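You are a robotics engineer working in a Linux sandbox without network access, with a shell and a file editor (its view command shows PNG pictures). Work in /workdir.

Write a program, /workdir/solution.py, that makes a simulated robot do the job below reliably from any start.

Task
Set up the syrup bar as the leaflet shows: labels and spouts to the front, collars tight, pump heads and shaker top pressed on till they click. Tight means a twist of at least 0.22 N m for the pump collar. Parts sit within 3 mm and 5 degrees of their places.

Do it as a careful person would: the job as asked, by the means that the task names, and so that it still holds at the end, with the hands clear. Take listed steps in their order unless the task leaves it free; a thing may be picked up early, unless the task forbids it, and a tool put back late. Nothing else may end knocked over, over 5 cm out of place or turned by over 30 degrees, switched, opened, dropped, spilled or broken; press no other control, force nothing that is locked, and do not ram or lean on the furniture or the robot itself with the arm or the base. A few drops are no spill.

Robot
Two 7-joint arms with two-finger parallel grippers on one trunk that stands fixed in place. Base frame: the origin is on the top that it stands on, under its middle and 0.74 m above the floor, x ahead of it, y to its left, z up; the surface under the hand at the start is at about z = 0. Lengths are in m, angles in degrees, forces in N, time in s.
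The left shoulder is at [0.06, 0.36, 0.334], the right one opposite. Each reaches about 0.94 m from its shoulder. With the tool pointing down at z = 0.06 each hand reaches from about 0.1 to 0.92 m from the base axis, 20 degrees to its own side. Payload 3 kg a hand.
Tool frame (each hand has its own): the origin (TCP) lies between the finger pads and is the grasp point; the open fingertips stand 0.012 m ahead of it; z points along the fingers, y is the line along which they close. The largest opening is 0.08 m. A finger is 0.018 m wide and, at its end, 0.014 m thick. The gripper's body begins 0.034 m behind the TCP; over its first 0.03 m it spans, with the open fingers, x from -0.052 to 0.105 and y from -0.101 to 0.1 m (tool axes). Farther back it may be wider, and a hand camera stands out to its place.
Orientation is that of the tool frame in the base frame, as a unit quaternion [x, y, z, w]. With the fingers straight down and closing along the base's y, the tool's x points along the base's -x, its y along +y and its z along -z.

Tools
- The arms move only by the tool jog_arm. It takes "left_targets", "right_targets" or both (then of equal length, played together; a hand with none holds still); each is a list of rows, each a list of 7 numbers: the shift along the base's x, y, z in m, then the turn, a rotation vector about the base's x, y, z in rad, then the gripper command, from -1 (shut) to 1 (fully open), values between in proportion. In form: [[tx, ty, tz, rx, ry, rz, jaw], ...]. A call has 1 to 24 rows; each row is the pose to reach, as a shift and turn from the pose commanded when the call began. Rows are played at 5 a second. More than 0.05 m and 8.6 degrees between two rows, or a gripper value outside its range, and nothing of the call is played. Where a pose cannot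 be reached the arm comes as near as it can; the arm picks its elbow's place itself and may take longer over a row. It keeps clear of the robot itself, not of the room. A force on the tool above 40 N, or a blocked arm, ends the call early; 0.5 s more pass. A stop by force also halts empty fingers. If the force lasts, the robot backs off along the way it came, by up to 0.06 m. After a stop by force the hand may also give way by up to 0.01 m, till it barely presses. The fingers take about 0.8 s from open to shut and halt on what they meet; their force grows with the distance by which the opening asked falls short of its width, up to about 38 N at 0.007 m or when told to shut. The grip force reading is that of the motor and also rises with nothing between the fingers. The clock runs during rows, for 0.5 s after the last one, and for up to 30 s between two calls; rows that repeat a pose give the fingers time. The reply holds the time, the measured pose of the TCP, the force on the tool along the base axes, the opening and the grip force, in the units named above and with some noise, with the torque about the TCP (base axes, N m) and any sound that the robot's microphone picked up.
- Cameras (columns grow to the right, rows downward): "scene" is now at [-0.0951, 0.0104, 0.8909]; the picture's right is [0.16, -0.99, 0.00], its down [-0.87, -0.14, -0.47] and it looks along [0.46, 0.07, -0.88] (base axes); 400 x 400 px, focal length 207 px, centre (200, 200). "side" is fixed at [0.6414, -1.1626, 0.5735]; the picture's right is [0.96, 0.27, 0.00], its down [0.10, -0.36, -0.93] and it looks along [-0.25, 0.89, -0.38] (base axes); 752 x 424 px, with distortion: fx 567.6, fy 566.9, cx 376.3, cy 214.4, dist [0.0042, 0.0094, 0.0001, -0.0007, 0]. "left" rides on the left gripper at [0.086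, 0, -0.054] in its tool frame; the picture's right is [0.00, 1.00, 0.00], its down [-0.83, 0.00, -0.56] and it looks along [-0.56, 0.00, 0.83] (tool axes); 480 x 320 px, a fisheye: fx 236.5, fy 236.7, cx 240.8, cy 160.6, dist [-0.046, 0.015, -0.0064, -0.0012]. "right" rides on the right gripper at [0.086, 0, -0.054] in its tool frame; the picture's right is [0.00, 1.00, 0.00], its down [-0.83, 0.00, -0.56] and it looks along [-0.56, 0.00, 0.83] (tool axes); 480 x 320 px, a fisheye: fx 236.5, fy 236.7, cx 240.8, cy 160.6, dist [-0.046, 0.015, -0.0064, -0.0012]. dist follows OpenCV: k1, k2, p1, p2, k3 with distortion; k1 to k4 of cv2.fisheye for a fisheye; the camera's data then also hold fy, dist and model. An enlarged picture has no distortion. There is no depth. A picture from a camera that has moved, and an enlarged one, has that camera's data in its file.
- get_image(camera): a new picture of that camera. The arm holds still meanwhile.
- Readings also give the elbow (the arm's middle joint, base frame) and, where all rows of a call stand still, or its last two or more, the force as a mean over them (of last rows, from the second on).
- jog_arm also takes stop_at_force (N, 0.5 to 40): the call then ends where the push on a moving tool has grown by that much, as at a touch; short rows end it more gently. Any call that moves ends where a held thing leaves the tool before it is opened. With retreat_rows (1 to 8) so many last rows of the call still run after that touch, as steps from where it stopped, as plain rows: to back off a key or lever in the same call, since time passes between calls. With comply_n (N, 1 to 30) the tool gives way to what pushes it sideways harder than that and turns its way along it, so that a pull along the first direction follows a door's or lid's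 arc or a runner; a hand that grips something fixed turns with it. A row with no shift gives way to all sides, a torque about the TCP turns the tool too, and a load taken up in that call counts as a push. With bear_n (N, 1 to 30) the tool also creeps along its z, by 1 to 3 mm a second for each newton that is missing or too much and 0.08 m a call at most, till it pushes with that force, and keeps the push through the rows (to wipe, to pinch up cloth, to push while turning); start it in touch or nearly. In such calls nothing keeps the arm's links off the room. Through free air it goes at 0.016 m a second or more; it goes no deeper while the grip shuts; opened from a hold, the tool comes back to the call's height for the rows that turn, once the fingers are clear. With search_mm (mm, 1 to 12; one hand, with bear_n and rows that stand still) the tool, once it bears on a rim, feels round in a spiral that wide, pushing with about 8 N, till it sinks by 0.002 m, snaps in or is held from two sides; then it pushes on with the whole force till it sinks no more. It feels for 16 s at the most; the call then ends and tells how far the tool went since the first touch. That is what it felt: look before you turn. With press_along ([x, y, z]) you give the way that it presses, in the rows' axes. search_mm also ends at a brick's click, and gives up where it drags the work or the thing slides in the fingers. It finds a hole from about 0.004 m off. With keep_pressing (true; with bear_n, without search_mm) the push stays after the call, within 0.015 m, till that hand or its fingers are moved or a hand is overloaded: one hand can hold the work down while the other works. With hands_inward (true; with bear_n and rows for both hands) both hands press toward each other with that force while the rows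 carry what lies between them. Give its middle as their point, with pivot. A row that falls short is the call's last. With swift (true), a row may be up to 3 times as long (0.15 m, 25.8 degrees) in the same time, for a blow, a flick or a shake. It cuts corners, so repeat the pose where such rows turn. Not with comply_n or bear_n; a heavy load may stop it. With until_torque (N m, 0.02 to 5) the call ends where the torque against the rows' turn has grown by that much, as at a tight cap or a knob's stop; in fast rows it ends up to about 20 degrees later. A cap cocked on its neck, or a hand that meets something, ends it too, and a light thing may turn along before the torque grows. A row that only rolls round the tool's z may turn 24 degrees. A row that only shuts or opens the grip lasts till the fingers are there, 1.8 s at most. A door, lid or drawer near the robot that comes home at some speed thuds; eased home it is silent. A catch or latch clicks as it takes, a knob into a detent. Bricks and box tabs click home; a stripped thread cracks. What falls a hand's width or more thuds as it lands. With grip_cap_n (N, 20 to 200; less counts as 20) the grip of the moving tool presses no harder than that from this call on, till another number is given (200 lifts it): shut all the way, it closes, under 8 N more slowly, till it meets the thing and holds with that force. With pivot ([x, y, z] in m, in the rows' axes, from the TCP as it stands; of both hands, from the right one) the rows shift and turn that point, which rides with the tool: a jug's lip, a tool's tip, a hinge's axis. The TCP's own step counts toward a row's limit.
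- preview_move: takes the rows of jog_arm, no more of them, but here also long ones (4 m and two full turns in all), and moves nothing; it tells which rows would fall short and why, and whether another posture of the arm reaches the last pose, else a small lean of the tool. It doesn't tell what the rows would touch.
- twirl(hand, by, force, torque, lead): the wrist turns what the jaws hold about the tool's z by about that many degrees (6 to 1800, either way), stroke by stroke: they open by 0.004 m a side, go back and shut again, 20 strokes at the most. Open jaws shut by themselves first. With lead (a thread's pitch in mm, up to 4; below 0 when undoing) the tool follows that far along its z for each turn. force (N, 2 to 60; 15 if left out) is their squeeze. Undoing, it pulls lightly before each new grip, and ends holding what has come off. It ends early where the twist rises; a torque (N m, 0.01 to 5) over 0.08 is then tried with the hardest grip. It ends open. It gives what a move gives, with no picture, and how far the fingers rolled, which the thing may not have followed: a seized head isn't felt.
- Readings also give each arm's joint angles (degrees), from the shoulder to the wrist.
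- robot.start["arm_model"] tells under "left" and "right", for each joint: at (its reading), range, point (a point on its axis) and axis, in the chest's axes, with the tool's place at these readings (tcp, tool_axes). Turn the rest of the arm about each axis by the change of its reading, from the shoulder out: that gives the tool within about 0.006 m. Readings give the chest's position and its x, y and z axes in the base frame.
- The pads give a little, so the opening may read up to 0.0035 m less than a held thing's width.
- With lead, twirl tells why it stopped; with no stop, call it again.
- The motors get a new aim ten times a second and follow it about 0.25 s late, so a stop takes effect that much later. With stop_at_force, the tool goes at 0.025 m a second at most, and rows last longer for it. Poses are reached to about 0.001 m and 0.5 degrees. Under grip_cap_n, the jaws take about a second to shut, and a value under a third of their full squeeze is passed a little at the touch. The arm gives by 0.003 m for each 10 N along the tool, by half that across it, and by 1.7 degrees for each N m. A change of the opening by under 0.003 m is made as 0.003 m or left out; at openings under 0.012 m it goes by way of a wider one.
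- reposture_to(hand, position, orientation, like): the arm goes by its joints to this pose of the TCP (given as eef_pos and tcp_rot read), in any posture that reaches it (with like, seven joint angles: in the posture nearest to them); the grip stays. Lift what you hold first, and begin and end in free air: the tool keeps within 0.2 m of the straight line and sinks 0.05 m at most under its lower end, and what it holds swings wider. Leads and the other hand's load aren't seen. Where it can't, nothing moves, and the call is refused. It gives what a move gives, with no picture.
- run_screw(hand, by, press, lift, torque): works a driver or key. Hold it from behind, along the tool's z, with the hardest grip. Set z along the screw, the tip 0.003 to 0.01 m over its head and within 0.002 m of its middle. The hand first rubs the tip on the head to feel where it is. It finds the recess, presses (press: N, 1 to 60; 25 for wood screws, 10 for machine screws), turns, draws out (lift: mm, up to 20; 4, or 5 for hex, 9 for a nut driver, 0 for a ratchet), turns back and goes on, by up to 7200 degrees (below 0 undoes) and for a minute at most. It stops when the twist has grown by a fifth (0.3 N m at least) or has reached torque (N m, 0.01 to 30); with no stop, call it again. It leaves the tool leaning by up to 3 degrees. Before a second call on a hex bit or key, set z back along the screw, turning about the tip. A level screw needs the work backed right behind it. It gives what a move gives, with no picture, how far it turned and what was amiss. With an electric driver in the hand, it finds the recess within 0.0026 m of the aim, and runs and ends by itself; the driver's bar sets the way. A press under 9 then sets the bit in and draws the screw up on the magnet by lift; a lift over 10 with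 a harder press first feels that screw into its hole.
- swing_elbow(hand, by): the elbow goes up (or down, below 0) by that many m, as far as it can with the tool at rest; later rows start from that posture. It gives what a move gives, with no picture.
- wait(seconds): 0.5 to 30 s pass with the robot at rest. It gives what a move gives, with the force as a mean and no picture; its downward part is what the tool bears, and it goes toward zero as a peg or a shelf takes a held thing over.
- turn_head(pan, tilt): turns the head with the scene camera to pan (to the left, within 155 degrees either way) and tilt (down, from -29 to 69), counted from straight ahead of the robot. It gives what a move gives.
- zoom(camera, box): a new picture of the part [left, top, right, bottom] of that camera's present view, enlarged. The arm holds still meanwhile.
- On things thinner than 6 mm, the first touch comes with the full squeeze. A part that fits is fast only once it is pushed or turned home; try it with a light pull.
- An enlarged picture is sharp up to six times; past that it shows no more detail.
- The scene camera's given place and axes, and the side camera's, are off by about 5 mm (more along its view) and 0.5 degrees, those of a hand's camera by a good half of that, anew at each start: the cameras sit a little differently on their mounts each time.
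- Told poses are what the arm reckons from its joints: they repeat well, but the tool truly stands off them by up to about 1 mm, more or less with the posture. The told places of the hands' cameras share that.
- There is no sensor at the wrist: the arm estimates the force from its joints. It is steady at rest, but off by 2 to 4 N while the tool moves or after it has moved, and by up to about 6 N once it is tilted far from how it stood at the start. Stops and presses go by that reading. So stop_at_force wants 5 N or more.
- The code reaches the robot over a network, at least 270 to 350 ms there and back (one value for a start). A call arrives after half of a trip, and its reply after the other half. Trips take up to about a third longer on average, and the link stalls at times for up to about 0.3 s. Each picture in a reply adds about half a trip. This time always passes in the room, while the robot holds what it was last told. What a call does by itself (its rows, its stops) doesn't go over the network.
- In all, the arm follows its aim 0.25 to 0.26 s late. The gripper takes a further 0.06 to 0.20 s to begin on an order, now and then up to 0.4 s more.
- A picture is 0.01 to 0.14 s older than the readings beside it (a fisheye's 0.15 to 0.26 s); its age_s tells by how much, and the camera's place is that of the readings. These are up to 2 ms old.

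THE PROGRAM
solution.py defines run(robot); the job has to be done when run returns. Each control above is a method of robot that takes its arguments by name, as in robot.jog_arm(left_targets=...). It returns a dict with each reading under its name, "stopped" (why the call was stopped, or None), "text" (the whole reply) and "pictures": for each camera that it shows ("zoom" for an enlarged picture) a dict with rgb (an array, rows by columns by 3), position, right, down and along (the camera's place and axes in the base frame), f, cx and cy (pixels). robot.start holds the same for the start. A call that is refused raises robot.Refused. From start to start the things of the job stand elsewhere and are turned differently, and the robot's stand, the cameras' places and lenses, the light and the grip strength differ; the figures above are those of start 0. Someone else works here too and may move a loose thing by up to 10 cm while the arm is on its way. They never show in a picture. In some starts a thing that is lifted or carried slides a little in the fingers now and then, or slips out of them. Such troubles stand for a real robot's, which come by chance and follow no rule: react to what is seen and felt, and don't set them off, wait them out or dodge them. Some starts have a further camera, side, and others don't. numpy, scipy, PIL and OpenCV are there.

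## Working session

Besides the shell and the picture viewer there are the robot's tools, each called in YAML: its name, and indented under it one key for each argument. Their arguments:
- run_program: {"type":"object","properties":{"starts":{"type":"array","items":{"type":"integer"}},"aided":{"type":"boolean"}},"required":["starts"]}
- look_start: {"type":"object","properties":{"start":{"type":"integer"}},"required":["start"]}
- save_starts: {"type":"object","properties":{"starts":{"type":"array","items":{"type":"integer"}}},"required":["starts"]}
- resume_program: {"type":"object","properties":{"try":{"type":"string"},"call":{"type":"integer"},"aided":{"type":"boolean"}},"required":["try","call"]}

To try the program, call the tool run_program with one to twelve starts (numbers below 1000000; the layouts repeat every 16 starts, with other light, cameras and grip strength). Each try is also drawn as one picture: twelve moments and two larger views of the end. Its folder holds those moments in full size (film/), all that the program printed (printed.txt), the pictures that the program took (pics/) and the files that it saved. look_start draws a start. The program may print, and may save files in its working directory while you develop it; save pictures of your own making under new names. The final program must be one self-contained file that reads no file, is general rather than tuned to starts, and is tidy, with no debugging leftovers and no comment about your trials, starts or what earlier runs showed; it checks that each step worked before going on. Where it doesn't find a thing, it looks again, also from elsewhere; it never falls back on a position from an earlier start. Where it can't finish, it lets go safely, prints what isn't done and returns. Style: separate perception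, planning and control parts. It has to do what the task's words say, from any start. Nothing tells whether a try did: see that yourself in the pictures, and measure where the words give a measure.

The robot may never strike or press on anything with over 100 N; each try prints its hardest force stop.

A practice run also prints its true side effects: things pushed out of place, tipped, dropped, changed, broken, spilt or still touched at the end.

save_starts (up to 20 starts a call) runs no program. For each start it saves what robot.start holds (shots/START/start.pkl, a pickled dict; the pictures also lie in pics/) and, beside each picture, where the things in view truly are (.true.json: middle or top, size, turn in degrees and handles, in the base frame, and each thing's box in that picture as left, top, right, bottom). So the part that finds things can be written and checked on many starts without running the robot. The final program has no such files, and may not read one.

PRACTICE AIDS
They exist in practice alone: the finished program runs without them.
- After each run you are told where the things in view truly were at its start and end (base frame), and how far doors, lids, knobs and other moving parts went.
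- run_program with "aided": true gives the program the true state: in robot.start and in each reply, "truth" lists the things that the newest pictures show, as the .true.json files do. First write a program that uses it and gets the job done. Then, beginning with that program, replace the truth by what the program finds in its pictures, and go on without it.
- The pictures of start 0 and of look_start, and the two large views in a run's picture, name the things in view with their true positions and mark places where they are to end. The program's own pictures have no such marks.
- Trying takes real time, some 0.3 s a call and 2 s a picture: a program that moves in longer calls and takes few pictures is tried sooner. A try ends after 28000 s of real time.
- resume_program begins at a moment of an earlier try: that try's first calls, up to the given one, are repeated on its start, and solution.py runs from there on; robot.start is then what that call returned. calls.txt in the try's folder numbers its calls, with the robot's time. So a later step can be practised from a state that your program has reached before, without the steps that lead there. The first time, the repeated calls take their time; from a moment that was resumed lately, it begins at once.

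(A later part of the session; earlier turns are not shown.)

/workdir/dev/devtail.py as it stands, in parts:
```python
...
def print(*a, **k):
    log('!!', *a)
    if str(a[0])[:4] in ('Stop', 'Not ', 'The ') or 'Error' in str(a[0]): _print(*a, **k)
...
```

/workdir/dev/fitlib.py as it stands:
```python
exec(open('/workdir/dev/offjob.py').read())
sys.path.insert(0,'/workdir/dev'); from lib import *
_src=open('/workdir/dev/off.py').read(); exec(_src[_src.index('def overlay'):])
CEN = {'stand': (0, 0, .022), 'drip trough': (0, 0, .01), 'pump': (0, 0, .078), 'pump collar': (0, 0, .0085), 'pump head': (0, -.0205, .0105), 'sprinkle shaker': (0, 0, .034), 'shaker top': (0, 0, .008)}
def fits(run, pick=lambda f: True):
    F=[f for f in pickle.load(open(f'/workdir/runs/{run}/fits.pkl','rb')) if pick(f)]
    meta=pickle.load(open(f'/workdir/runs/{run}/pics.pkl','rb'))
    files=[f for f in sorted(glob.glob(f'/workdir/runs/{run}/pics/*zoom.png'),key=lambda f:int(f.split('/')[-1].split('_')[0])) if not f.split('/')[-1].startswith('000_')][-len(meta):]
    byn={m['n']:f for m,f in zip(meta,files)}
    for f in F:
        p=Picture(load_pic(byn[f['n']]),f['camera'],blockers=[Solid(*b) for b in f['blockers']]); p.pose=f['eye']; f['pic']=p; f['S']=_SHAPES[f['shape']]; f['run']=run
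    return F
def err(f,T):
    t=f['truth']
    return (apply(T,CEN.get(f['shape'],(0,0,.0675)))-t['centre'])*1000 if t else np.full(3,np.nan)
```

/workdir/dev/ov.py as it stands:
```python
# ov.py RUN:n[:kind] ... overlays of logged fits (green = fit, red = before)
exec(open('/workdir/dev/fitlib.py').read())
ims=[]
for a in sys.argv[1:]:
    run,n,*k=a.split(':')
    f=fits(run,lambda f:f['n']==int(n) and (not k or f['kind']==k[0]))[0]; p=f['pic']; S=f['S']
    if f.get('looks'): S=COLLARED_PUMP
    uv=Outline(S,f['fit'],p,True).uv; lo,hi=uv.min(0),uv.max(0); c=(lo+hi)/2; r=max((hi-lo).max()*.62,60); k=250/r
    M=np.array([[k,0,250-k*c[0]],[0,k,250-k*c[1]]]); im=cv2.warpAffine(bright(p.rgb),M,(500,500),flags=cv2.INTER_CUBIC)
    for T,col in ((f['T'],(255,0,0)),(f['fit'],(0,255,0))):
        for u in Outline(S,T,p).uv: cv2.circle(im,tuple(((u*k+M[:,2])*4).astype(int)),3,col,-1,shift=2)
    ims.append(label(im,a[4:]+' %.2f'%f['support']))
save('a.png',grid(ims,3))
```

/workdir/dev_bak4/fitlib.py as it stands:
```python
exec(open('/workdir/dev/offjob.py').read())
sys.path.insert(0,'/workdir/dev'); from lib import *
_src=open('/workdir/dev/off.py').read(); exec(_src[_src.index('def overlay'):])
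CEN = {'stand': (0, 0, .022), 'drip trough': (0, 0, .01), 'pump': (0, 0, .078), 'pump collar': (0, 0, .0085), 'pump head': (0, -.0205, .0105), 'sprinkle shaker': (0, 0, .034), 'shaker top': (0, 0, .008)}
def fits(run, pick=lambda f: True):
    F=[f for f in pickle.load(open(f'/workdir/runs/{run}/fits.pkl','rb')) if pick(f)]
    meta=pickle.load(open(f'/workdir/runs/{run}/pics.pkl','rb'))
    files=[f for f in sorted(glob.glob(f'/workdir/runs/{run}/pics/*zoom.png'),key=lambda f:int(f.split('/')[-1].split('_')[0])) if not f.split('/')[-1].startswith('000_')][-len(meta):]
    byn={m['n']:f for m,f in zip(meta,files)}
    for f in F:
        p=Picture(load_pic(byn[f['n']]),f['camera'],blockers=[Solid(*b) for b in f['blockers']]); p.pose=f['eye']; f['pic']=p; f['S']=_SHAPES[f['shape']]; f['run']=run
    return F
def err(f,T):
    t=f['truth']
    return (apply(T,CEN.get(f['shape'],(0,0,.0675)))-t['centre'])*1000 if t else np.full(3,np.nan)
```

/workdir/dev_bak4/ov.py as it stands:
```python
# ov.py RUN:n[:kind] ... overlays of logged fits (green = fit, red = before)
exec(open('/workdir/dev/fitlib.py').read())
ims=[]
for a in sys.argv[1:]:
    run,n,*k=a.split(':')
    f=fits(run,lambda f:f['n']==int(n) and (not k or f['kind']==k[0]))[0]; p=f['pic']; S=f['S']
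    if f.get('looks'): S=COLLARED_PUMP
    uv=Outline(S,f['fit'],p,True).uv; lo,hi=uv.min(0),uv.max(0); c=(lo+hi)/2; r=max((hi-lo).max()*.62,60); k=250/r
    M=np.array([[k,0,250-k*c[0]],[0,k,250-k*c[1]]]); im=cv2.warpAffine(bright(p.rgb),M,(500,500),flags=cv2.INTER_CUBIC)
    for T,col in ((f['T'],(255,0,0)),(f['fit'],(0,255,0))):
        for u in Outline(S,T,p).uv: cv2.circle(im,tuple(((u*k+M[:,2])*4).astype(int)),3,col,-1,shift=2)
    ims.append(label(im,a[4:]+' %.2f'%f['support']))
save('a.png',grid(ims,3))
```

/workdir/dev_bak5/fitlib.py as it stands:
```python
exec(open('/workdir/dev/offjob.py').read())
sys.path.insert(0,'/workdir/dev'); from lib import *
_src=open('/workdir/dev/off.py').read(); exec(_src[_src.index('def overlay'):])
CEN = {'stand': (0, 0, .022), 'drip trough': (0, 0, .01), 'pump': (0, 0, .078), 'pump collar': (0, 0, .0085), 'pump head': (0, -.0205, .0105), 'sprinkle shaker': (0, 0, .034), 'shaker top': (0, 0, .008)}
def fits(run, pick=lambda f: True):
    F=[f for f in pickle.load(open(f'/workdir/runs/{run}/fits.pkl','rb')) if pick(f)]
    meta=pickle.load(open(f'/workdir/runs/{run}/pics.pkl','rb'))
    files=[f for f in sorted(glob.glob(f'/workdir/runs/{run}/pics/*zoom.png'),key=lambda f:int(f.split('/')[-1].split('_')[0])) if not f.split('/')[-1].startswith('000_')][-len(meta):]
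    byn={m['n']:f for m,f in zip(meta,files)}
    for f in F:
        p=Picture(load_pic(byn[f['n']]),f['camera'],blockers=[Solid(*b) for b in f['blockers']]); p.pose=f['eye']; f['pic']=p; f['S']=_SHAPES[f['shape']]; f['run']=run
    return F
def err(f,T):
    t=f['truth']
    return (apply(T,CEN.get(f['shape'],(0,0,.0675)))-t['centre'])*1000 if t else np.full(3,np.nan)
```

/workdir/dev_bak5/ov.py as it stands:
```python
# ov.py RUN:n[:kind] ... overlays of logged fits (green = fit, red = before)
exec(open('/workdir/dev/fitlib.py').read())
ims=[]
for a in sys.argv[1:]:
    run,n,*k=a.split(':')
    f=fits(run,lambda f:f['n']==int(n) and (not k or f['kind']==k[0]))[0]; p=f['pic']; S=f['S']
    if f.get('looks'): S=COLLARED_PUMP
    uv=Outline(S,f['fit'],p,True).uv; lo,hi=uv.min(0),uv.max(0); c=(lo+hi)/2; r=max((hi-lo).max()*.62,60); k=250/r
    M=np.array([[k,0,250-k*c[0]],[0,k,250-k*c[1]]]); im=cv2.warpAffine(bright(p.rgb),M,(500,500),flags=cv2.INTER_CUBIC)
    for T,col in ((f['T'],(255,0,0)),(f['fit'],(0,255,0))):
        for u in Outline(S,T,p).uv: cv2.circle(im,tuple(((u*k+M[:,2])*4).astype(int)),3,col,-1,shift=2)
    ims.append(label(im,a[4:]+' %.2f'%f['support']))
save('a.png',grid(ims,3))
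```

```bash
cd /workdir; grep -nE "^==|!!" runs/028_start118/log.txt | tail -22 | cut -c1-150; R=1 W=220 dev/lg 028_start118 515 548
```

```text
156:== chocolate flask
192:== raspberry flask
225:== mint flask
257:== pump of the cake batter flask
278:!! pump of the cake batter flask: the hand did not get through
285:!! pump of the cake batter flask: the hand did not get through
324:== pump of the chocolate flask
358:== pump of the raspberry flask
393:== pump of the mint flask
426:== collar of the cake batter flask
482:== collar of the chocolate flask
515:== collar of the raspberry flask
566:== collar of the mint flask
624:== head of the cake batter flask
659:== head of the chocolate flask
692:== head of the raspberry flask
722:== head of the mint flask
762:!! head of the mint flask: the pump head is not where it was
765:== sprinkle shaker
794:== shaker top
816:!! shaker top: the hand did not get through
834:!! Not done, or not confirmed: head of the mint flask.
#515 rep l p [0.3183 -0.3342 0.0799] F [1.0 -2.4 -0.1] w 0.0464 0.1 dq 0 
#516 jog l d=[0. 0. 0.] j=0.15 n=1 p [0.3182 -0.334 0.0796] F [0.9 -2.4 -0.1] w 0.0464 0.2 
 #517 measure pump head 0.61 218 moved [-1.4 1.8 -0. ] -2.1 ERR [-0.3 0.1 -0.5] yaw -3.9 tilt 0.0/0
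#518 jog l d=[3.5 -5.8 -17.8] r2.1 j=0.15 n=1 p [0.3209 -0.3405 0.0621] F [0.9 -1.3 0.4] w 0.0464 0.1 
#519 jog {F10} l d=[9.6 -20.6 -44.6] j=0.15 n=3 p [0.331 -0.3608 0.017] F [-0.1 -0.9 0.0] w 0.0464 0.0 
 #520 measure pump head 0.6 150 moved [0.1 -0.1 0.6] -12.7 ERR [-4.6 1.3 0.1] yaw -16.5 tilt 0.0/0
#521 jog l d=[0.2 -0. -0.1] r7.7 j=0.15 n=1 p [0.331 -0.361 0.017] F [-0.1 0.0 -0.4] w 0.0464 0.1 
#522 jog l d=[0.2 0.1 -0.1] r3.0 j=0.15 n=1 p [0.3316 -0.3604 0.0171] F [0.4 -1.2 0.3] w 0.0464 0.1 
#523 jog l d=[-0.2 -0.2 -0.2] r1.3 j=0.15 n=1 p [0.3312 -0.3605 0.0166] F [-0.2 -1.0 0.5] w 0.0464 0.0 
#524 jog l d=[0.1 -0.2 0.1] j=0.15 n=1 p [0.3316 -0.3604 0.0171] F [-0.2 -1.4 0.8] w 0.0464 0.1 
#525 jog l d=[0. 0. 0.] j=-1.00 n=1 p [0.3313 -0.3608 0.017] F [-0.2 -1.3 0.6] w 0.027 28.2 
#526 jog l d=[0. 0. 40.] j=-1.00 n=3 p [0.3309 -0.3612 0.0567] F [0.2 -1.8 -1.0] w 0.027 28.2 
#527 rep l p [0.3318 -0.3615 0.1868] F [0.9 -1.8 -0.1] w 0.027 27.8 dq 0 
#528 rep l p [0.3987 -0.0862 0.3019] F [1.5 -0.8 -0.6] w 0.027 27.8 dq 0 
#529 rep l p [0.398 -0.0864 0.2428] F [1.2 -0.8 -1.3] w 0.027 28.4 dq 1 
 #530 in hand 0.55 120 [-0.1 0.1 -0.4] [-0.1 0.1 0.2] ERR [-1.8 5.7 0.4] yaw -16.3 tilt 0.4/0 | before ERR [-1.9 5.7 0.1] yaw -16.1 tilt 0.2/0
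 #530 measure pump 0.58 213 moved [-2.2 0.6 -0.1] -0.1 ERR [-0.1 0.7 -0.1] yaw -0.0 tilt 0.0/0
#531 jog l d=[-2.3 0.6 -0.4] j=-1.00 n=1 p [0.3962 -0.0854 0.2417] F [1.3 -1.7 -1.8] w 0.027 28.0 
#532 jog {F8} l d=[0. 0. -31.] j=-1.00 n=2 p [0.3963 -0.0853 0.211] F [0.3 -1.6 -0.4] w 0.027 28.3 
#533 jog {F7} l d=[0. 0. -21.5] j=-1.00 n=11 p [0.396 -0.0854 0.2034] F [0.7 -1.5 -2.4] w 0.027 28.3 stopped in row 6: FORCE
#534 jog {F22} l d=[0. 0. -22.9] j=-1.00 n=12 p [0.3966 -0.086 0.1968] F [-0.3 -0.1 -0.4] w 0.027 28.4 heard: snap | stopped in row 11: FORCE
#535 jog l d=[0. 0. 0.] j=0.15 n=1 p [0.3962 -0.0856 0.1966] F [0.7 -0.6 -1.2] w 0.046 0.1 
 #536 measure pump head 0.56 152 moved [-0.4 -0.1 0.4] -9.8 ERR [-1.9 9.1 -0.1] yaw -27.1 tilt 0.0/0
#537 jog l d=[0. 0. 0.] j=-1.00 n=1 p [0.3961 -0.0855 0.1966] F [0.3 0.0 -1.2] w 0.027 27.6 
#538 jog l d=[0.1 0.2 0. ] r9.7 j=-1.00 n=2 p [0.396 -0.0848 0.1968] F [0.0 -1.4 -0.5] w 0.027 28.0 
#539 jog l d=[0. 0. 0.] j=0.15 n=1 p [0.3959 -0.0848 0.1967] F [-0.8 -0.9 -0.7] w 0.046 0.1 
 #540 measure pump head 0.4 132 moved [-1.1 -1.3 0.2] -23.5 ERR [-2.3 19.7 -0.3] yaw -59.5 tilt 0.0/0
#541 jog l d=[0. 0. 0.] j=-1.00 n=1 p [0.3961 -0.085 0.1968] F [-0.1 -1.5 -0.6] w 0.027 28.0 
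#542 jog l d=[-0.9 1.1 0. ] r33.2 j=-1.00 n=5 p [0.3957 -0.084 0.197] F [1.7 -2.2 0.3] w 0.027 28.0 
#543 jog l d=[0. 0. 0.] j=0.15 n=1 p [0.3956 -0.084 0.1967] F [1.0 -1.5 -0.3] w 0.046 0.0 
 #544 measure pump head 0.29 163 moved [1.5 -2.1 -0. ] -12.9 ERR [-6. 29.3 -0.5] yaw -106.5 tilt 0.0/1
!! head of the mint flask: the pump head is not where it was
#545 jog l d=[25.6 18.9 62. ] r42.9 j=0.15 n=6 p [0.421 -0.0644 0.2583] F [0.0 -0.8 -1.4] w 0.046 0.0 
 done head of the mint flask [(mint syrup [0.396 -0.086 0.084] -85.0 0) (pump [0.396 -0.085 0.113] -26.0 0) (pump head [0.387 -0.104 0.191] -27.0 1)]
== sprinkle shaker
CHECKPOINT 545 cpu 227 real 1654
#546 rep l p [0.4205 -0.0641 0.3181] F [0.7 -0.8 -1.4] w 0.046 0.1 dq 0 
#547 rep l p [0.3823 0.3398 0.1094] F [0.1 -0.4 -2.8] w 0.046 0.1 dq 2 
#548 jog l d=[0. 0. 0.] j=0.55 n=1 p [0.3821 0.3395 0.1092] F [-0.2 -0.7 -3.0] w 0.0619 0.0 
```

```bash
cd /workdir; grep -nE "^==|!!|REFUSED" runs/028_start112/log.txt | tail -32 | cut -c1-260;  grep -E "CHECKPOINT" runs/028_start112/log.txt | tail -3
```

```text
321:== pump of the cake batter flask
352:== pump of the chocolate flask
383:== pump of the raspberry flask
415:== pump of the mint flask
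448:== collar of the cake batter flask
478:== collar of the chocolate flask
510:== collar of the raspberry flask
561:== collar of the mint flask
680:== head of the cake batter flask
714:== head of the chocolate flask
745:== head of the raspberry flask
775:== head of the mint flask
780:#582 reposture_to {} REFUSED it found no way there; nothing moved right [0.371, -0.394, 0.084] [-110.6, 42.5, 83.3, 163.8, -79.0, 43.1, 13.0]
781:#582 reposture_to {} REFUSED it found no way there; nothing moved right [0.371, -0.394, 0.084] [-110.6, 42.5, 83.3, 163.8, -79.0, 43.1, 13.0]
782:#582 reposture_to {} REFUSED it found no way there; nothing moved right [0.371, -0.394, 0.084] [-110.6, 42.5, 83.3, 163.8, -79.0, 43.1, 13.0]
785:#584 reposture_to {} REFUSED it found no way there; nothing moved right [0.371, -0.394, 0.084] [-112.9, 58.8, 83.0, 163.3, -86.7, 58.2, 15.0]
786:#584 reposture_to {} REFUSED it found no way there; nothing moved right [0.371, -0.394, 0.084] [-112.9, 58.8, 83.0, 163.3, -86.7, 58.2, 15.0]
787:#584 reposture_to {} REFUSED it found no way there; nothing moved right [0.371, -0.394, 0.084] [-112.9, 58.8, 83.0, 163.3, -86.7, 58.2, 15.0]
791:!! head of the mint flask: there is no way to get there
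792:#587 reposture_to {} REFUSED it found no way there; nothing moved right [0.369, -0.473, 0.078] [-109.0, 16.4, 74.7, 163.9, -54.7, 19.6, -30.6]
793:#587 reposture_to {} REFUSED it found no way there; nothing moved right [0.369, -0.473, 0.078] [-109.0, 16.4, 74.7, 163.9, -54.7, 19.6, -30.6]
794:#587 reposture_to {} REFUSED it found no way there; nothing moved right [0.369, -0.473, 0.078] [-109.0, 16.4, 74.7, 163.9, -54.7, 19.6, -30.6]
798:#590 reposture_to {} REFUSED it found no way there; nothing moved right [0.371, -0.394, 0.084] [-110.6, 42.5, 83.3, 163.8, -79.0, 43.1, 28.0]
799:#590 reposture_to {} REFUSED it found no way there; nothing moved right [0.371, -0.394, 0.084] [-110.6, 42.5, 83.3, 163.8, -79.0, 43.1, 28.0]
800:#590 reposture_to {} REFUSED it found no way there; nothing moved right [0.371, -0.394, 0.084] [-110.6, 42.5, 83.3, 163.8, -79.0, 43.1, 28.0]
804:#593 reposture_to {} REFUSED it found no way there; nothing moved right [0.371, -0.394, 0.144] [-121.3, 61.0, 98.4, 165.1, -74.0, 64.2, 24.8]
805:#593 reposture_to {} REFUSED it found no way there; nothing moved right [0.371, -0.394, 0.144] [-121.3, 61.0, 98.4, 165.1, -74.0, 64.2, 24.8]
806:#593 reposture_to {} REFUSED it found no way there; nothing moved right [0.371, -0.394, 0.144] [-121.3, 61.0, 98.4, 165.1, -74.0, 64.2, 24.8]
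808:!! head of the mint flask: there is no way to get there
842:== sprinkle shaker
876:== shaker top
912:!! Not done, or not confirmed: shaker top.
CHECKPOINT 578  cpu 225 real 1658
CHECKPOINT 620  cpu 240 real 1767
CHECKPOINT 646  cpu 247 real 1820
```

```bash
cd /workdir; Q=1 R=1 W=250 dev/lg 028_start112 578 612 | grep -v REFUSED; echo ......; R=1 W=220 dev/lg 028_start112 646 700
```

```text
#578 jog r d=[18.2 0.4 67.6] j=0.15 n=4 p [0.4759 0.0345 0.2635] F [-1.1 -1.4 -0.7] w 0.0462 0.1 
 done head of the raspberry flask [(raspberry s [0.457 0.035 0.084] -91.0 0) (pump [0.456 0.035 0.113] -31.0 0) (pump head [0.436 0.035 0.191] -90.0 1) (pump collar [0.457 0.035 0.147] 2.0 0)]
== head of the mint flask
CHECKPOINT 578 cpu 225 real 1658
#579 rep r p [0.6029 -0.1247 0.302] F [-1.9 -0.3 0.2] w 0.0462 0.0 q [-29.6 23.6 59.3 103.5 -17.1 72.4 36.0] dq 3 
#580 rep r p [0.4738 -0.4401 0.2026] F [-0.5 -0.7 1.0] w 0.0462 0.1 q [-113.4 37.0 101.2 145.8 -45.2 55.7 35.3] dq 0 
#581 rep r p [0.3796 -0.4849 0.1071] F [-0.8 -1.0 -0.5] w 0.0462 0.0 q [-122.6 41.3 87.9 158.6 -67.1 47.9 30.6] dq 2 
#582 jog r d=[-9.1 91.2 -22.7] r38.4 j=0.15 n=5 p [0.3708 -0.3937 0.084] F [-0.7 -2.0 0.5] w 0.0462 0.0 
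#583 rep r p [0.3223 -0.5552 0.0763] F [-0.6 -0.5 -0.5] w 0.0462 0.0 q [-119.2 11.2 70.4 165.4 -46.2 15.1 -19.2] dq 3 
#584 jog r d=[8.9 81.4 -13.2] r11.3 j=0.15 n=5 p [0.331 -0.4736 0.0626] F [0.1 -2.2 -0.7] w 0.0462 0.2 
#585 jog r d=[12.3 52.6 4.8] r6.8 j=0.15 n=3 p [0.343 -0.4205 0.0677] F [-1.7 -1.8 0.0] w 0.0462 0.0 
#586 jog r d=[27.2 27.3 16.2] r7.7 j=0.15 n=3 p [0.3709 -0.3926 0.0843] F [-1.9 -0.3 -1.1] w 0.0462 0.0 
!! head of the mint flask: there is no way to get there
#587 jog r d=[-2. -79.5 -6. ] r16.2 j=0.15 n=4 p [0.368 -0.4732 0.0775] F [-0.9 -0.3 0.5] w 0.0462 0.1 
#588 rep r p [0.3865 -0.5471 0.0998] F [-1.6 -0.7 -0.7] w 0.0462 0.0 q [-116.7 17.8 77.3 157.4 -44.4 25.3 -28.8] dq 1 
#589 rep r p [0.3836 -0.5306 0.0953] F [-1.8 -0.1 -0.7] w 0.0462 0.1 q [-123.4 42.4 81.3 155.5 -72.2 44.4 -13.4] dq 2 
#590 jog r d=[2. 47. -4.4] r5.6 j=0.15 n=3 p [0.3864 -0.4837 0.0911] F [-1.1 -1.8 -0.2] w 0.0462 0.0 
#591 jog r d=[-4.5 46.1 -3.8] r5.5 j=0.15 n=3 p [0.3815 -0.4379 0.0872] F [-0.9 -2.3 -0.2] w 0.0462 0.1 
#592 jog r d=[-10.5 44.1 -3.3] r5.5 j=0.15 n=3 p [0.3776 -0.4229 0.0861] F [-1.2 -0.6 0.2] w 0.0462 0.1 right hand out of reach approached as far as the arm can: row 2 (row 2: the arm would meet the robots body; short by 0.015 m and 2.0 degrees)
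#593 jog r d=[-6.9 29.2 57.9] r3.6 j=0.15 n=4 p [0.3776 -0.4229 0.0861] F [-0.9 -0.7 0.2] w 0.0462 0.0 right hand out of reach approached as far as the arm can: row 1 (row 1: the arm would meet the robots body; short by 0.016 m and 1.0 degrees)
!! head of the mint flask: there is no way to get there
#594 rep r p [0.439 -0.4971 0.1591] F [-3.6 -0.4 -0.7] w 0.0462 0.1 q [-115.1 69.1 93.7 146.5 -73.1 77.7 34.4] dq 2 
#595 rep r p [0.488 -0.4847 0.2087] F [-2.2 -0.7 -0.8] w 0.0462 0.2 q [-109.2 53.5 97.1 139.3 -59.1 70.1 12.5] dq 2 
#596 rep r p [0.5385 -0.5672 0.1785] F [-1.5 -0.4 0.9] w 0.0462 0.1 q [-94.5 34.1 72.7 126.2 -36.0 55.0 57.0] dq 2 
#597 rep r p [0.3589 -0.5658 0.1248] F [0.3 -1.1 -0.3] w 0.0462 0.0 q [-56.6 -4.7 21.5 160.7 32.0 27.8 57.9] dq 2 
#598 rep r p [0.3643 -0.4637 0.1081] F [-2.7 -2.0 -0.2] w 0.0462 0.0 q [-21.4 -6.8 4.9 168.6 48.8 19.5 62.3] dq 1 
#599 rep r p [0.3595 -0.4077 0.0836] F [-1.2 -0.7 -0.4] w 0.0462 0.0 q [-12.1 -1.8 10.1 168.7 72.9 13.4 54.2] dq 3 
#600 jog r d=[0. 0. 0.] j=0.15 n=1 p [0.3596 -0.4076 0.0834] F [-0.6 -2.0 0.6] w 0.0462 0.1 
 #601 measure pump head 0.74 234 moved [-1.2 -0.3 0. ] -2.5 ERR [-1.3 -0.3 -0.5] yaw -0.0 tilt 0.0/0
#602 jog r d=[1.5 4.1 -19.3] r2.5 j=0.15 n=1 p [0.3611 -0.4039 0.0641] F [-1.7 -1.2 0.6] w 0.0462 0.0 
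#603 jog {F10} r d=[8.3 9.9 -48.3] j=0.15 n=3 p [0.3699 -0.3937 0.0158] F [0.1 -1.3 1.3] w 0.0462 0.0 
 #604 measure pump head 0.69 187 moved [-0. -0.5 0.2] 0.1 ERR [-1.3 -0.8 -0.3] yaw 0.1 tilt 0.0/0
#605 jog r d=[-0.2 -0.5 0.1] j=0.15 n=1 p [0.3698 -0.3949 0.0158] F [-0.9 -1.0 0.5] w 0.0462 0.1 
#606 jog r d=[0. 0. 0.] j=-1.00 n=1 p [0.3695 -0.3944 0.0157] F [-1.2 -1.2 0.2] w 0.0273 32.5 
#607 jog r d=[0. 0. 40.] j=-1.00 n=3 p [0.3691 -0.3939 0.0557] F [-0.8 -0.2 0.0] w 0.0273 31.8 
#608 rep r p [0.3716 -0.4479 0.0507] F [-2.6 -0.5 -0.2] w 0.0273 32.5 q [-12.6 8.9 2.3 161.4 74.2 14.4 37.2] dq 1 
#609 rep r p [0.3328 -0.5844 0.1317] F [-2.1 -1.1 -0.4] w 0.0273 32.6 q [-26.5 -6.5 -16.6 160.8 24.1 32.4 50.1] dq 5 
#610 rep r p [0.5306 -0.2591 0.2721] F [-1.8 -0.9 0.6] w 0.0273 32.3 q [-0.7 -3.1 8.3 130.5 15.8 61.2 51.8] dq 12 
#611 rep r p [0.4583 -0.0405 0.2406] F [-1.1 -2.0 -0.2] w 0.0273 32.3 q [28.0 6.6 8.0 122.7 9.2 63.3 31.0] dq 0 
#612 jog r d=[-0. 18. 0.] j=-1.00 n=1 p [0.4583 -0.023 0.2405] F [-1.3 -1.9 1.1] w 0.0273 31.4 
......
 #646 measure sprinkle shaker 0.47 263 moved [0.1 0.3 0.1] 0.0 ERR [1.2 0.9 0.1] yaw -0.0 tilt 0.0/0
 done sprinkle shaker [(sprinkle sh [0.456 -0.117 0.05] 0.0 0)]
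== shaker top
CHECKPOINT 646 cpu 247 real 1820
#647 rep l p [0.4127 -0.1921 0.2099] F [0.1 -0.8 -3.6] w 0.0623 0.0 dq 2 
#648 rep l p [0.4119 -0.2189 0.2347] F [-0.4 0.0 -2.7] w 0.0623 0.1 dq 0 
#649 rep l p [0.196 -0.1561 0.1548] F [0.4 -0.8 -1.7] w 0.0623 0.1 dq 1 
#650 rep l p [0.1528 -0.0416 0.079] F [-0.5 0.8 -2.4] w 0.0623 0.1 dq 1 
#651 jog l d=[0. 0. 0.] j=0.60 n=1 p [0.1529 -0.0418 0.0791] F [-0.5 0.8 -2.3] w 0.0623 0.1 
 #652 measure shaker top 0.76 300 moved [-0.5 -0. -0.1] 0.1 
#653 jog l d=[-9.5 0.2 -17.8] j=0.60 n=2 p [0.1428 -0.0414 0.0607] F [0.2 1.2 -1.5] w 0.0623 0.1 
#654 jog {F10} l d=[-22.7 0.4 -44.6] j=0.60 n=3 p [0.1209 -0.0408 0.0161] F [-0.9 0.5 -1.1] w 0.0623 0.0 
 #655 measure shaker top 0.64 245 moved [-2. -0.2 -0.1] -8.3 
#656 jog l d=[-1.4 -0.3 0.4] j=0.60 n=1 p [0.1195 -0.0418 0.0174] F [-1.1 0.4 -2.1] w 0.0623 0.0 
#657 jog l d=[-0.6 0.3 -0.4] j=0.60 n=1 p [0.1184 -0.0412 0.0167] F [-0.4 1.7 -2.6] w 0.0623 0.1 
#658 jog l d=[0. 0. 0.] j=-1.00 n=1 p [0.1185 -0.0411 0.0166] F [-0.3 1.7 -2.6] w 0.0451 31.9 
#659 jog l d=[0. 0. 40.] j=-1.00 n=3 p [0.119 -0.0409 0.0566] F [-0.7 1.5 -3.7] w 0.0451 32.1 
#660 rep l p [0.1193 -0.0405 0.1861] F [-0.9 -0.3 -1.7] w 0.0451 31.6 dq 3 
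#661 rep l p [0.4573 -0.116 0.3395] F [-2.1 -1.7 -1.8] w 0.0451 32.6 dq 2 
#662 rep l p [0.4577 -0.116 0.1406] F [-1.2 0.9 -2.9] w 0.0451 32.2 dq 1 
 #663 in hand 0.58 240 [-0.9 -0. 4.2] [0.1 5.5 -0.6] | before 
 #663 measure sprinkle shaker 0.53 263 moved [-0.7 -0.9 0. ] 0.0 ERR [0.5 -0.1 0. ] yaw -0.0 tilt 0.0/0
#664 jog l d=[2.1 -2.1 3. ] r5.5 j=-1.00 n=1 p [0.459 -0.1176 0.1434] F [-1.0 0.7 -3.0] w 0.0451 31.8 
#665 jog {F8} l d=[0. 0. -37.] j=-1.00 n=2 p [0.459 -0.1184 0.1056] F [-1.6 0.1 -1.0] w 0.0451 31.7 
#666 jog l d=[0.1 0.2 0.4] j=-1.00 n=1 p [0.459 -0.1183 0.1059] F [-1.5 0.1 -1.1] w 0.0451 31.9 
#667 jog {F7} l d=[0. 0. -19.9] j=-1.00 n=10 p [0.46 -0.1183 0.0989] F [-0.9 1.1 -1.7] w 0.0451 31.4 stopped in row 7: FORCE
#668 jog {F11} l d=[0. 0. -15.3] j=-1.00 n=8 p [0.4603 -0.1184 0.0976] F [-0.5 0.7 -0.2] w 0.0451 31.7 stopped in row 5: FORCE
#669 jog {F22} l d=[0. 0. -20.6] j=-1.00 n=11 p [0.4611 -0.1183 0.0942] F [-0.7 0.4 -1.0] w 0.0451 31.8 stopped in row 9: FORCE
#670 jog {F32} l d=[0. 0. -23.2] j=-1.00 n=12 p [0.4628 -0.1197 0.0894] F [-1.6 1.0 1.7] w 0.0451 31.7 stopped in row 10: FORCE
#671 jog {F38} l d=[0. 0. -22.] j=-1.00 n=11 p [0.4656 -0.1214 0.088] F [-1.7 1.6 0.7] w 0.0451 32.4 stopped in row 10: the force on the tool passed its limit at 43 N (the readings are from after the stop); the commanded
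#672 jog l d=[0. 0. 0.] j=0.60 n=1 p [0.4655 -0.1213 0.0878] F [-2.1 0.8 -1.8] w 0.064 0.0 
#673 jog l d=[33.9 -12.5 59.9] j=0.60 n=4 p [0.4995 -0.134 0.147] F [-0.9 0.8 -1.8] w 0.064 0.1 
 done shaker top [(sprinkle sh [0.456 -0.117 0.05] -1.0 0)]
#674 rep l p [0.5001 -0.134 0.2068] F [-1.2 0.5 -2.2] w 0.064 0.1 dq 0 
#675 rep l p [0.3894 0.2067 0.8421] F [1.5 -0.3 -2.0] w 0.064 0.1 dq 3 
!! Not done or not confirmed: shaker top.
REAL 1883 cpu 258
```

```bash
cd /workdir; cat dev/p3_plan.py
```

```text
# ======================================================================================================
# Planning, part 1: kinematics, clearance, postures and ways
# ======================================================================================================

# Modified Denavit-Hartenberg rows (a, d, cos alpha, sin alpha) of the arm, and the tool on its last link.
LINKS = [(0, 0.333, 1, 0), (0, 0, 0, -1), (0, 0.316, 0, 1), (0.0825, 0, 0, 1), (-0.0825, 0.384, 0, -1),
         (0, 0, 0, 1), (0.088, 0, 0, 1)]
TOOL_ON_WRIST = pose((0, 0, 0.207), turn("z", np.pi))
EASY_POSTURE = np.array([0, 0, 0, -120, 0, 120, 0]) * DEG
STRETCHED = -42 * DEG
JOINT_WEIGHTS = np.array([1.0, 1.5, 1.0, 1.5, 1.0, 1.0, 0.4])

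# Balls (link, x, y, z, radius) that cover the right arm; link 8 is the tool. The first ones stay round the shoulder.
SHOULDER_BALLS = 8
ARM_BALLS = np.array([
    (0, 0, 0, 0.05, 0.085), (0, -0.08, 0, 0.04, 0.08),
    (1, 0, -0.065, 0, 0.064), (1, 0, -0.03, -0.05, 0.062), (1, 0, 0, -0.12, 0.06), (1, 0, 0, -0.19, 0.06),
    (2, 0, 0, 0.065, 0.064), (2, 0, -0.05, 0.03, 0.062), (2, 0, -0.12, 0, 0.06), (2, 0, -0.18, 0, 0.06),
    (3, 0, 0, -0.09, 0.06), (3, 0.035, 0.02, -0.045, 0.058), (3, 0.0825, 0.055, 0, 0.057),
    (4, 0, 0, 0.055, 0.057), (4, -0.045, 0.04, 0.025, 0.058), (4, -0.0825, 0.09, 0, 0.06),
    (5, 0, 0, -0.23, 0.06), (5, 0, 0.03, -0.18, 0.055), (5, 0, 0.07, -0.13, 0.04), (5, 0, 0.085, -0.07, 0.042),
    (5, 0, 0.075, 0, 0.056),
    (6, 0, 0, -0.005, 0.056), (6, 0.088, 0.035, 0, 0.05), (6, 0.088, -0.015, 0, 0.05),
    (7, 0, 0, 0.07, 0.048), (8, 0, -0.058, -0.122, 0.032), (8, 0, 0.058, -0.122, 0.032)])
HAND_BALLS = np.array(
    [(8, 0, y, z, 0.025) for y in np.linspace(-0.079, 0.079, 7) for z in (-0.057, -0.078)]
    + [(8, -0.036, y, z, 0.017) for y in (-0.02, 0, 0.02) for z in (-0.056, -0.08)]
    + [(8, 0.088, 0, -0.056, 0.021), (8, 0.06, 0, -0.075, 0.014), (8, 0.035, 0, -0.09, 0.016)])
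FINGER_BALLS = np.array([(8, 0, 0.007, 0.003, 0.01), (8, 0, 0.01, -0.011, 0.011), (8, 0, 0.013, -0.026, 0.013)])
ARM_MARGIN, HAND_MARGIN, POST_MARGIN, JOINT_MARGIN = 0.008, 0.002, 0.01, 4 * DEG
WIDE_BERTH, NARROW_BERTH = 0.035, 0.015

HEAD_POST = [cylinder(0.058, (0, 0.09)), box((-0.115, 0.075), (-0.03, 0.03), (0.085, 0.12)),
             Solid(pose((-0.095, 0, 0.39), turn("y", -17.5 * DEG)), (0, 0, 0.3), 0.028),
             Solid(pose((-0.15, 0, 0.8), turn("y", 10 * DEG)), (0, 0, 0.18), 0.07)]


def link_pose(i, angle):
    a, d, ca, sa = LINKS[i]
    c, s = np.cos(angle), np.sin(angle)
    T = np.zeros(np.shape(angle) + (4, 4))
    T[..., 0, 0], T[..., 0, 1], T[..., 0, 3] = c, -s, a
    T[..., 1, 0], T[..., 1, 1], T[..., 1, 2], T[..., 1, 3] = s * ca, c * ca, -sa, -d * sa
    T[..., 2, 0], T[..., 2, 1], T[..., 2, 2], T[..., 2, 3] = s * sa, c * sa, ca, d * ca
    T[..., 3, 3] = 1
    return T


class Arm:
    """Kinematics of one arm; the left one is the mirror image of the right. Postures are rows of seven angles in the
    convention of LINKS."""

    def __init__(self, hand, model):
        side = -1 if hand == "left" else 1
        self.hand = hand
        self.sign = np.array([side, 1, side, -1, side, -1, side])
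        self.mirror = np.array([(1, side, 1)] + [(1, side, 1), (1, 1, side)] * 3 + [(1, side, 1), (1, 1, 1)])
        self.zero = np.array([0, 0, 0, 0, 0, np.pi, 0])
        self.base = pose((*model["point"][0][:2], 0.001))
        self.low, self.high = np.sort(self.from_readings(np.array(model["range"]).T), axis=0)

    def from_readings(self, readings):
        return np.radians(readings) * self.sign + self.zero

    def to_readings(self, q):
        return np.degrees((q - self.zero) * self.sign)

    def frames(self, q):
        chain = [np.broadcast_to(self.base, q.shape[:-1] + (4, 4))]
        for i in range(7):
            chain.append(chain[-1] @ link_pose(i, q[..., i]))
        return np.stack(chain + [chain[-1] @ TOOL_ON_WRIST], -3)

    def tool(self, q):
        return self.frames(q)[..., 8, :, :]

    @staticmethod
    def jacobian(frames):
        axes = frames[..., 1:8, :3, 2]
        levers = frames[..., 8:, :3, 3] - frames[..., 1:8, :3, 3]
        return np.swapaxes(np.concatenate([np.cross(axes, levers), axes], -1), -1, -2)

    def joint_room(self, q):
        return np.minimum(q - self.low, self.high - q).min(-1)

    def postures(self, T, spacing=14 * DEG):
        """Postures that put the tool at T, in closed form for a sweep of the last joint."""
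        q7 = np.linspace(self.low[6], self.high[6], 329)
        wrist = inverse(self.base) @ T @ inverse(TOOL_ON_WRIST) @ np.linalg.inv(link_pose(6, q7))
        shoulder = np.einsum("nji,nj->ni", wrist[:, :3, :3], [0, 0, LINKS[0][1]] - wrist[:, :3, 3])
        offset, upper, fore = LINKS[3][0], LINKS[2][1], LINKS[4][1]
        a, b = np.hypot(offset, upper), np.hypot(offset, fore)
        bend = (a * a + b * b - (shoulder ** 2).sum(1)) / (2 * a * b)
        q4 = np.arccos(np.clip(bend, -1, 1)) - np.pi - np.arctan(offset / upper) - np.arctan(offset / fore)
        seen = np.linalg.inv(link_pose(3, q4) @ link_pose(4, 0 * q4)) @ [0, 0, -upper, 1]
        slant = seen[:, 2] / np.hypot(shoulder[:, 0], shoulder[:, 1])
        found = []
        for branch in (1, -1):
            q6 = np.arctan2(shoulder[:, 0], shoulder[:, 1]) + branch * np.arccos(np.clip(slant, -1, 1))
            w = np.einsum("nij,nj->ni", link_pose(5, q6)[:, :3, :3], shoulder)
            q5 = np.arctan2(seen[:, 1], seen[:, 0]) - np.arctan2(w[:, 1], w[:, 0])
            R = wrist[:, :3, :3] @ np.swapaxes((link_pose(3, q4) @ link_pose(4, q5) @ link_pose(5, q6))[:, :3, :3], 1, 2)
            for k in (1, -1):
                q = np.stack([np.arctan2(k * R[:, 1, 2], k * R[:, 0, 2]), k * np.arccos(np.clip(R[:, 2, 2], -1, 1)),
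                              np.arctan2(k * R[:, 2, 1], -k * R[:, 2, 0]), q4, q5, q6, q7], 1)
                found.append(q[(np.abs(bend) < 1) & (np.abs(slant) < 1)])
        q = (np.concatenate(found) - self.low) % (2 * np.pi) + self.low
        q = q[self.joint_room(q) > JOINT_MARGIN]
        travelled = np.cumsum(np.linalg.norm(np.diff(q, axis=0, prepend=q[:1]), axis=1))
        return q[np.unique(travelled // spacing, return_index=True)[1]]

    def step_to(self, q, T):
        """One least-motion step of postures q toward the tool pose T, and how far off they were."""
        frames = self.frames(q)
        tool = frames[..., 8, :, :]
        error = np.concatenate([T[..., :3, 3] - tool[..., :3, 3],
                                np.cross(tool[..., :3, :3], T[..., :3, :3], axis=-2).sum(-1) / 2], -1)
        J = self.jacobian(frames)
        Jt = np.swapaxes(J, -1, -2)
        step = (Jt @ np.linalg.solve(J @ Jt + 1e-5 * np.eye(6), error[..., None]))[..., 0]
        return q + step, np.linalg.norm(error * [1, 1, 1, 0.2, 0.2, 0.2], axis=-1)

    def follow(self, q, poses):
        """The postures (steps, n, 7) that straight moves through `poses` lead to, and which ones keep up."""
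        trail, keeps_up = [q], np.ones(len(q), bool)
        for A, B in zip(poses, poses[1:]):
            shift, spin = B[:3, 3] - A[:3, 3], rotation_between(A, B)
            count = int(max(np.linalg.norm(shift) / 0.03, np.linalg.norm(spin) / (10 * DEG))) + 1
            for t in np.arange(1, count + 1) / count:
                T = pose(A[:3, 3] + t * shift, Rotation.from_rotvec(t * spin).as_matrix() @ A[:3, :3])
                q, error = self.step_to(self.step_to(q, T)[0], T)
                keeps_up &= (error < 0.005) & (np.abs(q - trail[-1]).max(-1) < 25 * DEG)
                trail.append(q)
        return np.array(trail), keeps_up

    def balls(self, q, table):
        links = table[:, 0].astype(int)
        frames = self.frames(q)[..., links, :3, :]
        return (frames[..., :3] @ (table[:, 1:4] * self.mirror[links])[..., None])[..., 0] + frames[..., 3]


class Space:
    """What one arm, with its opening and load, has to keep clear of, and how far the load may lean on its way."""

    def __init__(self, arm, solids, other_arm, other_q, opening=0.08, load=(), max_lean=np.pi):
        fingers = FINGER_BALLS + [0, 0, opening / 2, 0, 0]
        self.arm, self.solids, self.max_lean = arm, list(solids), max_lean
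        self.table = np.vstack([ARM_BALLS, HAND_BALLS, fingers, fingers * [1, 1, -1, 1, 1], np.reshape(load, (-1, 5))])
        self.radii = self.table[:, 4]
        self.margins = np.zeros(len(self.table))
        self.margins[:len(ARM_BALLS) + len(HAND_BALLS)] = HAND_MARGIN
        self.margins[:len(ARM_BALLS)] = ARM_MARGIN
        self.moving = np.arange(len(self.table)) >= SHOULDER_BALLS
        self.feet = np.array([apply(base, ARM_BALLS[0, 1:4]) for base in (arm.base, other_arm.base)])
        other = np.vstack([ARM_BALLS, HAND_BALLS[::3], [(8, 0, y, -0.012, 0.03) for y in (-0.04, 0.04)]])
        self.other_centres, self.other_radii = other_arm.balls(other_q, other), self._guarded(other, 0.026)

    @staticmethod
    def _guarded(table, margin=0.016):
        """The radii within which the robot does not let its moving parts come near these balls."""
        return table[:, 4] + np.where((table[:, 0] <= 1) & (np.abs(table[:, 2]) < 0.01), 0.023, margin)

    def clearances(self, q):
        """The least room, beyond the margins, of the arm's links and of the hand with its load."""
        centres = self.arm.balls(q, self.table).astype(np.float32)
        links = self.table[:, 0]
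        room = distances(self.solids, centres).min(-1) - self.margins
        robot = np.minimum(distances(HEAD_POST, centres).min(-1) - POST_MARGIN, self._gaps(centres, self.other_centres, self.other_radii))
        for near, far in ((links <= 1, links >= 5), (links == 2, links >= 6), (links == 3, links >= 8)):
            gaps = self._gaps(centres[..., far, :], centres[..., near, :], self._guarded(self.table[near]))
            robot[..., far] = np.minimum(robot[..., far], gaps)
        room = np.minimum(room, robot) - self.radii
        return room[..., self.moving & (links < 7)].min(-1), room[..., links >= 7].min(-1)

    @staticmethod
    def _gaps(points, centres, radii):
        squares = ((points ** 2).sum(-1)[..., None] + (centres ** 2).sum(-1)[..., None, :]
                   - 2 * points @ np.swapaxes(centres, -1, -2))
        return (np.sqrt(np.maximum(squares, 0)) - radii).min(-1)

    def rate(self, q, poses):
        """A cost for each start posture of going straight through `poses`; infinite where it can't."""
        trail, keeps_up = self.arm.follow(q, poses)
        joints = self.arm.joint_room(trail).min(0)
        cost = np.full(len(q), np.inf)
        ok = np.flatnonzero(keeps_up & (joints > JOINT_MARGIN) & (trail[..., 3].max(0) < STRETCHED))
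        if len(ok):
            trail = trail[:, ok]
            links, hand = (room.min(0) for room in self.clearances(trail))
            agility = np.linalg.svd(self.arm.jacobian(self.arm.frames(trail[[0, -1]])), compute_uv=False)[..., -1].min(0)
            feet = (self._gaps(self.arm.balls(trail, HAND_BALLS), self.feet, ARM_BALLS[0, 4]) - HAND_BALLS[:, 4]).min((0, 2))
            value = (250 * np.clip(0.036 - feet, 0, 1)
                     + 3 * np.clip(1 - links / 0.06, 0, 1) ** 2 + 2 * np.clip(1 - hand / 0.02, 0, 1) ** 2
                     + 3 * np.clip(1 - joints[ok] / (25 * DEG), 0, 1) ** 2 + 3 * np.clip(1 - agility / 0.1, 0, 1) ** 2
                     + 0.25 * (((trail[0] - EASY_POSTURE) * [0.6, 0.7, 1, 0.3, 1.2, 0.5, 0.5]) ** 2).sum(-1))
            cost[ok] = np.where((links > 0) & (hand > 0) & (agility > 0.025), value, np.inf)
        return cost

    def allows(self, q, poses):
        return bool(np.isfinite(self.rate(q[None], poses)[0]))

    def best_postures(self, poses, near=None):
        """(cost, start posture) for going straight through `poses`, the best first."""
        q = self.arm.postures(poses[0])
        if len(q):
            q = q[np.minimum(*self.clearances(q)) > 0]
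        if not len(q):
            return []
        cost = self.rate(q, poses)
        if near is not None:
            cost = cost + 0.15 * np.abs(q - near).max(-1)
        return [(cost[i], q[i]) for i in np.argsort(cost) if np.isfinite(cost[i])]

    def leg_is_free(self, start, goal, margin):
        """Whether a straight move of the joints is clear and keeps the tool near its line and its lean."""
        t = np.linspace(0, 1, int(np.abs(goal - start).max() / (2.5 * DEG)) + 3)[:, None]
        q = start + t * (goal - start)
        tools = self.arm.tool(q)
        points = tools[:, :3, 3]
        line = unit(points[-1] - points[0])
        along = np.clip((points - points[0]) @ line, 0, np.linalg.norm(points[-1] - points[0]))
        gravity = tools[:, 2, :3]
        if (np.linalg.norm(points - points[0] - along[:, None] * line, axis=1).max() > 0.15
                or points[:, 2].min() < min(points[0, 2], points[-1, 2]) - 0.035
                or (gravity @ gravity[0]).min() < np.cos(self.max_lean)):
            return False
        ramp = np.minimum(t, 1 - t)[:, 0] * np.abs(goal - start).max() / (20 * DEG)
        for room, wanted, gain in zip(self.clearances(q), (0.015, margin), (0.008, margin)):
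            at_ends = np.where(t[:, 0] < 0.5, room[0], room[-1])
            if (room < np.minimum(wanted, at_ends - 0.002 + gain * ramp)).any():
                return False
        return True

    def _above(self, q):
        """The posture q, and those that a free move straight up from it leads to."""
        found = [q]
        for rise in (0.06, 0.13, 0.2):
            T = self.arm.tool(q)
            trail, keeps_up = self.arm.follow(q[None], [T, raised(T, rise)])
            if keeps_up[0] and self.arm.joint_room(trail[-1, 0]) > JOINT_MARGIN and self.leg_is_free(q, trail[-1, 0], 0.0):
                found.append(trail[-1, 0])
        return found

    def _milestones(self, start, goal, count, spread):
        """Postures in free air about the line from start to goal, with the wrist bent so that a load stays upright."""
        chance = np.random.default_rng(count)
        t = np.clip(chance.uniform(-0.1, 1.1, (count, 1)), 0, 1)
        q = start + t * (goal - start) + chance.normal(0, spread, (count, 7)) * chance.uniform(0.2, 1, (count, 1)) / JOINT_WEIGHTS ** 0.5
        up = unit(np.hstack([1 - t, t]) @ self.arm.tool(np.array([start, goal]))[:, 2, :3])
        for _ in range(5):
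            frames = self.arm.frames(q)
            error = np.cross((frames[:, 8, :3, :3] @ up[..., None])[..., 0], UP)
            q[:, 4:6] += np.clip((np.linalg.pinv(np.swapaxes(frames[:, 5:7, :2, 2], 1, 2)) @ error[:, :2, None])[..., 0], -0.5, 0.5)
        q = q[(np.linalg.norm(error, axis=1) < 0.02) & (self.arm.joint_room(q) > JOINT_MARGIN)]
        links, hand = self.clearances(q)
        return q[(links > 0.02) & (hand > NARROW_BERTH + 0.005)]

    def _route(self, nodes):
        """The shortest free chain of near postures from the first node to the second, or None."""
        lengths, others = cKDTree(nodes * JOINT_WEIGHTS).query(nodes * JOINT_WEIGHTS, min(16, len(nodes)))
        crowding = 1 + 2 * np.clip(1 - np.minimum(*self.clearances(nodes)) / 0.06, 0, 1)
        graph = csr_matrix(((lengths * crowding[:, None] + 1e-6).ravel(), others.ravel(), np.arange(len(nodes) + 1) * others.shape[1]))
        graph, checked = graph.maximum(graph.T), set()
        for _ in range(120):
            costs, after = dijkstra(graph, indices=1, return_predecessors=True)
            if costs[0] > 1e5:
                return None
            chain = [0]
            while chain[-1] != 1:
                chain.append(after[chain[-1]])
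            legs = set(zip(chain, chain[1:])) - checked
            blocked = [(i, j) for i, j in legs if not self.leg_is_free(nodes[i], nodes[j], NARROW_BERTH)]
            if not blocked:
                return nodes[chain]
            checked |= legs
            for i, j in blocked:
                graph[i, j] = graph[j, i] = 1e6
        return None

    def _straightened(self, chain):
        way, here = [], 0
        while here < len(chain) - 1:
            here = next((k for k in range(len(chain) - 1, here + 1, -1) if self.leg_is_free(chain[here], chain[k], WIDE_BERTH)), here + 1)
            way.append(chain[here])
        return way

    def way(self, start, goal):
        """Postures to pass through from start to goal by straight moves of the joints, or None."""
        if self.leg_is_free(start, goal, WIDE_BERTH):
            return [goal]
        starts, goals = self._above(start), self._above(goal)
        for i, j in sorted(np.ndindex(len(starts), len(goals)), key=sum)[1:]:
            if self.leg_is_free(starts[i], goals[j], WIDE_BERTH):
                return [starts[i]] * (i > 0) + [goals[j]] + [goal] * (j > 0)
        for count, spread in ((600, 0.4), (3000, 0.7)):
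            milestones = self._milestones(starts[-1], goals[-1], count, spread)
            chain = self._route(np.vstack([start, goal, *starts[1:], *goals[1:], milestones]))
            if chain is not None:
                return self._straightened(chain)
        return None


def arm_shadow(arm, q, last_link=8):
    """Solids that stand for the arm, up to a link, where it hides things from a camera."""
    table = np.vstack([ARM_BALLS, HAND_BALLS[::2]])
    table = table[table[:, 0] <= last_link]
    return [cylinder(radius, span(centre[2], 0.6 * radius), *centre[:2]) for centre, radius in zip(arm.balls(q, table), table[:, 4])]
```

```bash
cd /workdir; export OMP_NUM_THREADS=1 OPENBLAS_NUM_THREADS=1; python3 dev/ov.py 028_start112:652 028_start112:655 028_start112:663:hand; ls runs/028_start112 runs/028_start112/film; python3 - <<'E'
import cv2,glob,numpy as np
a=cv2.imread('/workdir/v/a.png'); f=sorted(glob.glob('/workdir/runs/028_start112/film/*'))
print([ (x.split('/')[-1],cv2.imread(x).shape) for x in f][-4:])
E
```

```text
runs/028_start112:
calls.txt
cp_112.pkl
cp_139.pkl
cp_164.pkl
cp_196.pkl
cp_224.pkl
cp_245.pkl
cp_266.pkl
cp_288.pkl
cp_311.pkl
cp_334.pkl
cp_359.pkl
cp_399.pkl
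cp_507.pkl
cp_533.pkl
cp_556.pkl
cp_578.pkl
cp_620.pkl
cp_646.pkl
cp_84.pkl
film
film.png
fits.pkl
log.txt
pics
pics.pkl
printed.txt
solution.py

runs/028_start112/film:
00_0s.png
01_55s.png
02_119s.png
03_177s.png
04_253s.png
05_356s.png
06_439s.png
07_623s.png
08_912s.png
09_1183s.png
10_1422s.png
11_1615s.png
[('08_912s.png', (400, 640, 3)), ('09_1183s.png', (400, 640, 3)), ('10_1422s.png', (400, 640, 3)), ('11_1615s.png', (400, 640, 3))]
```

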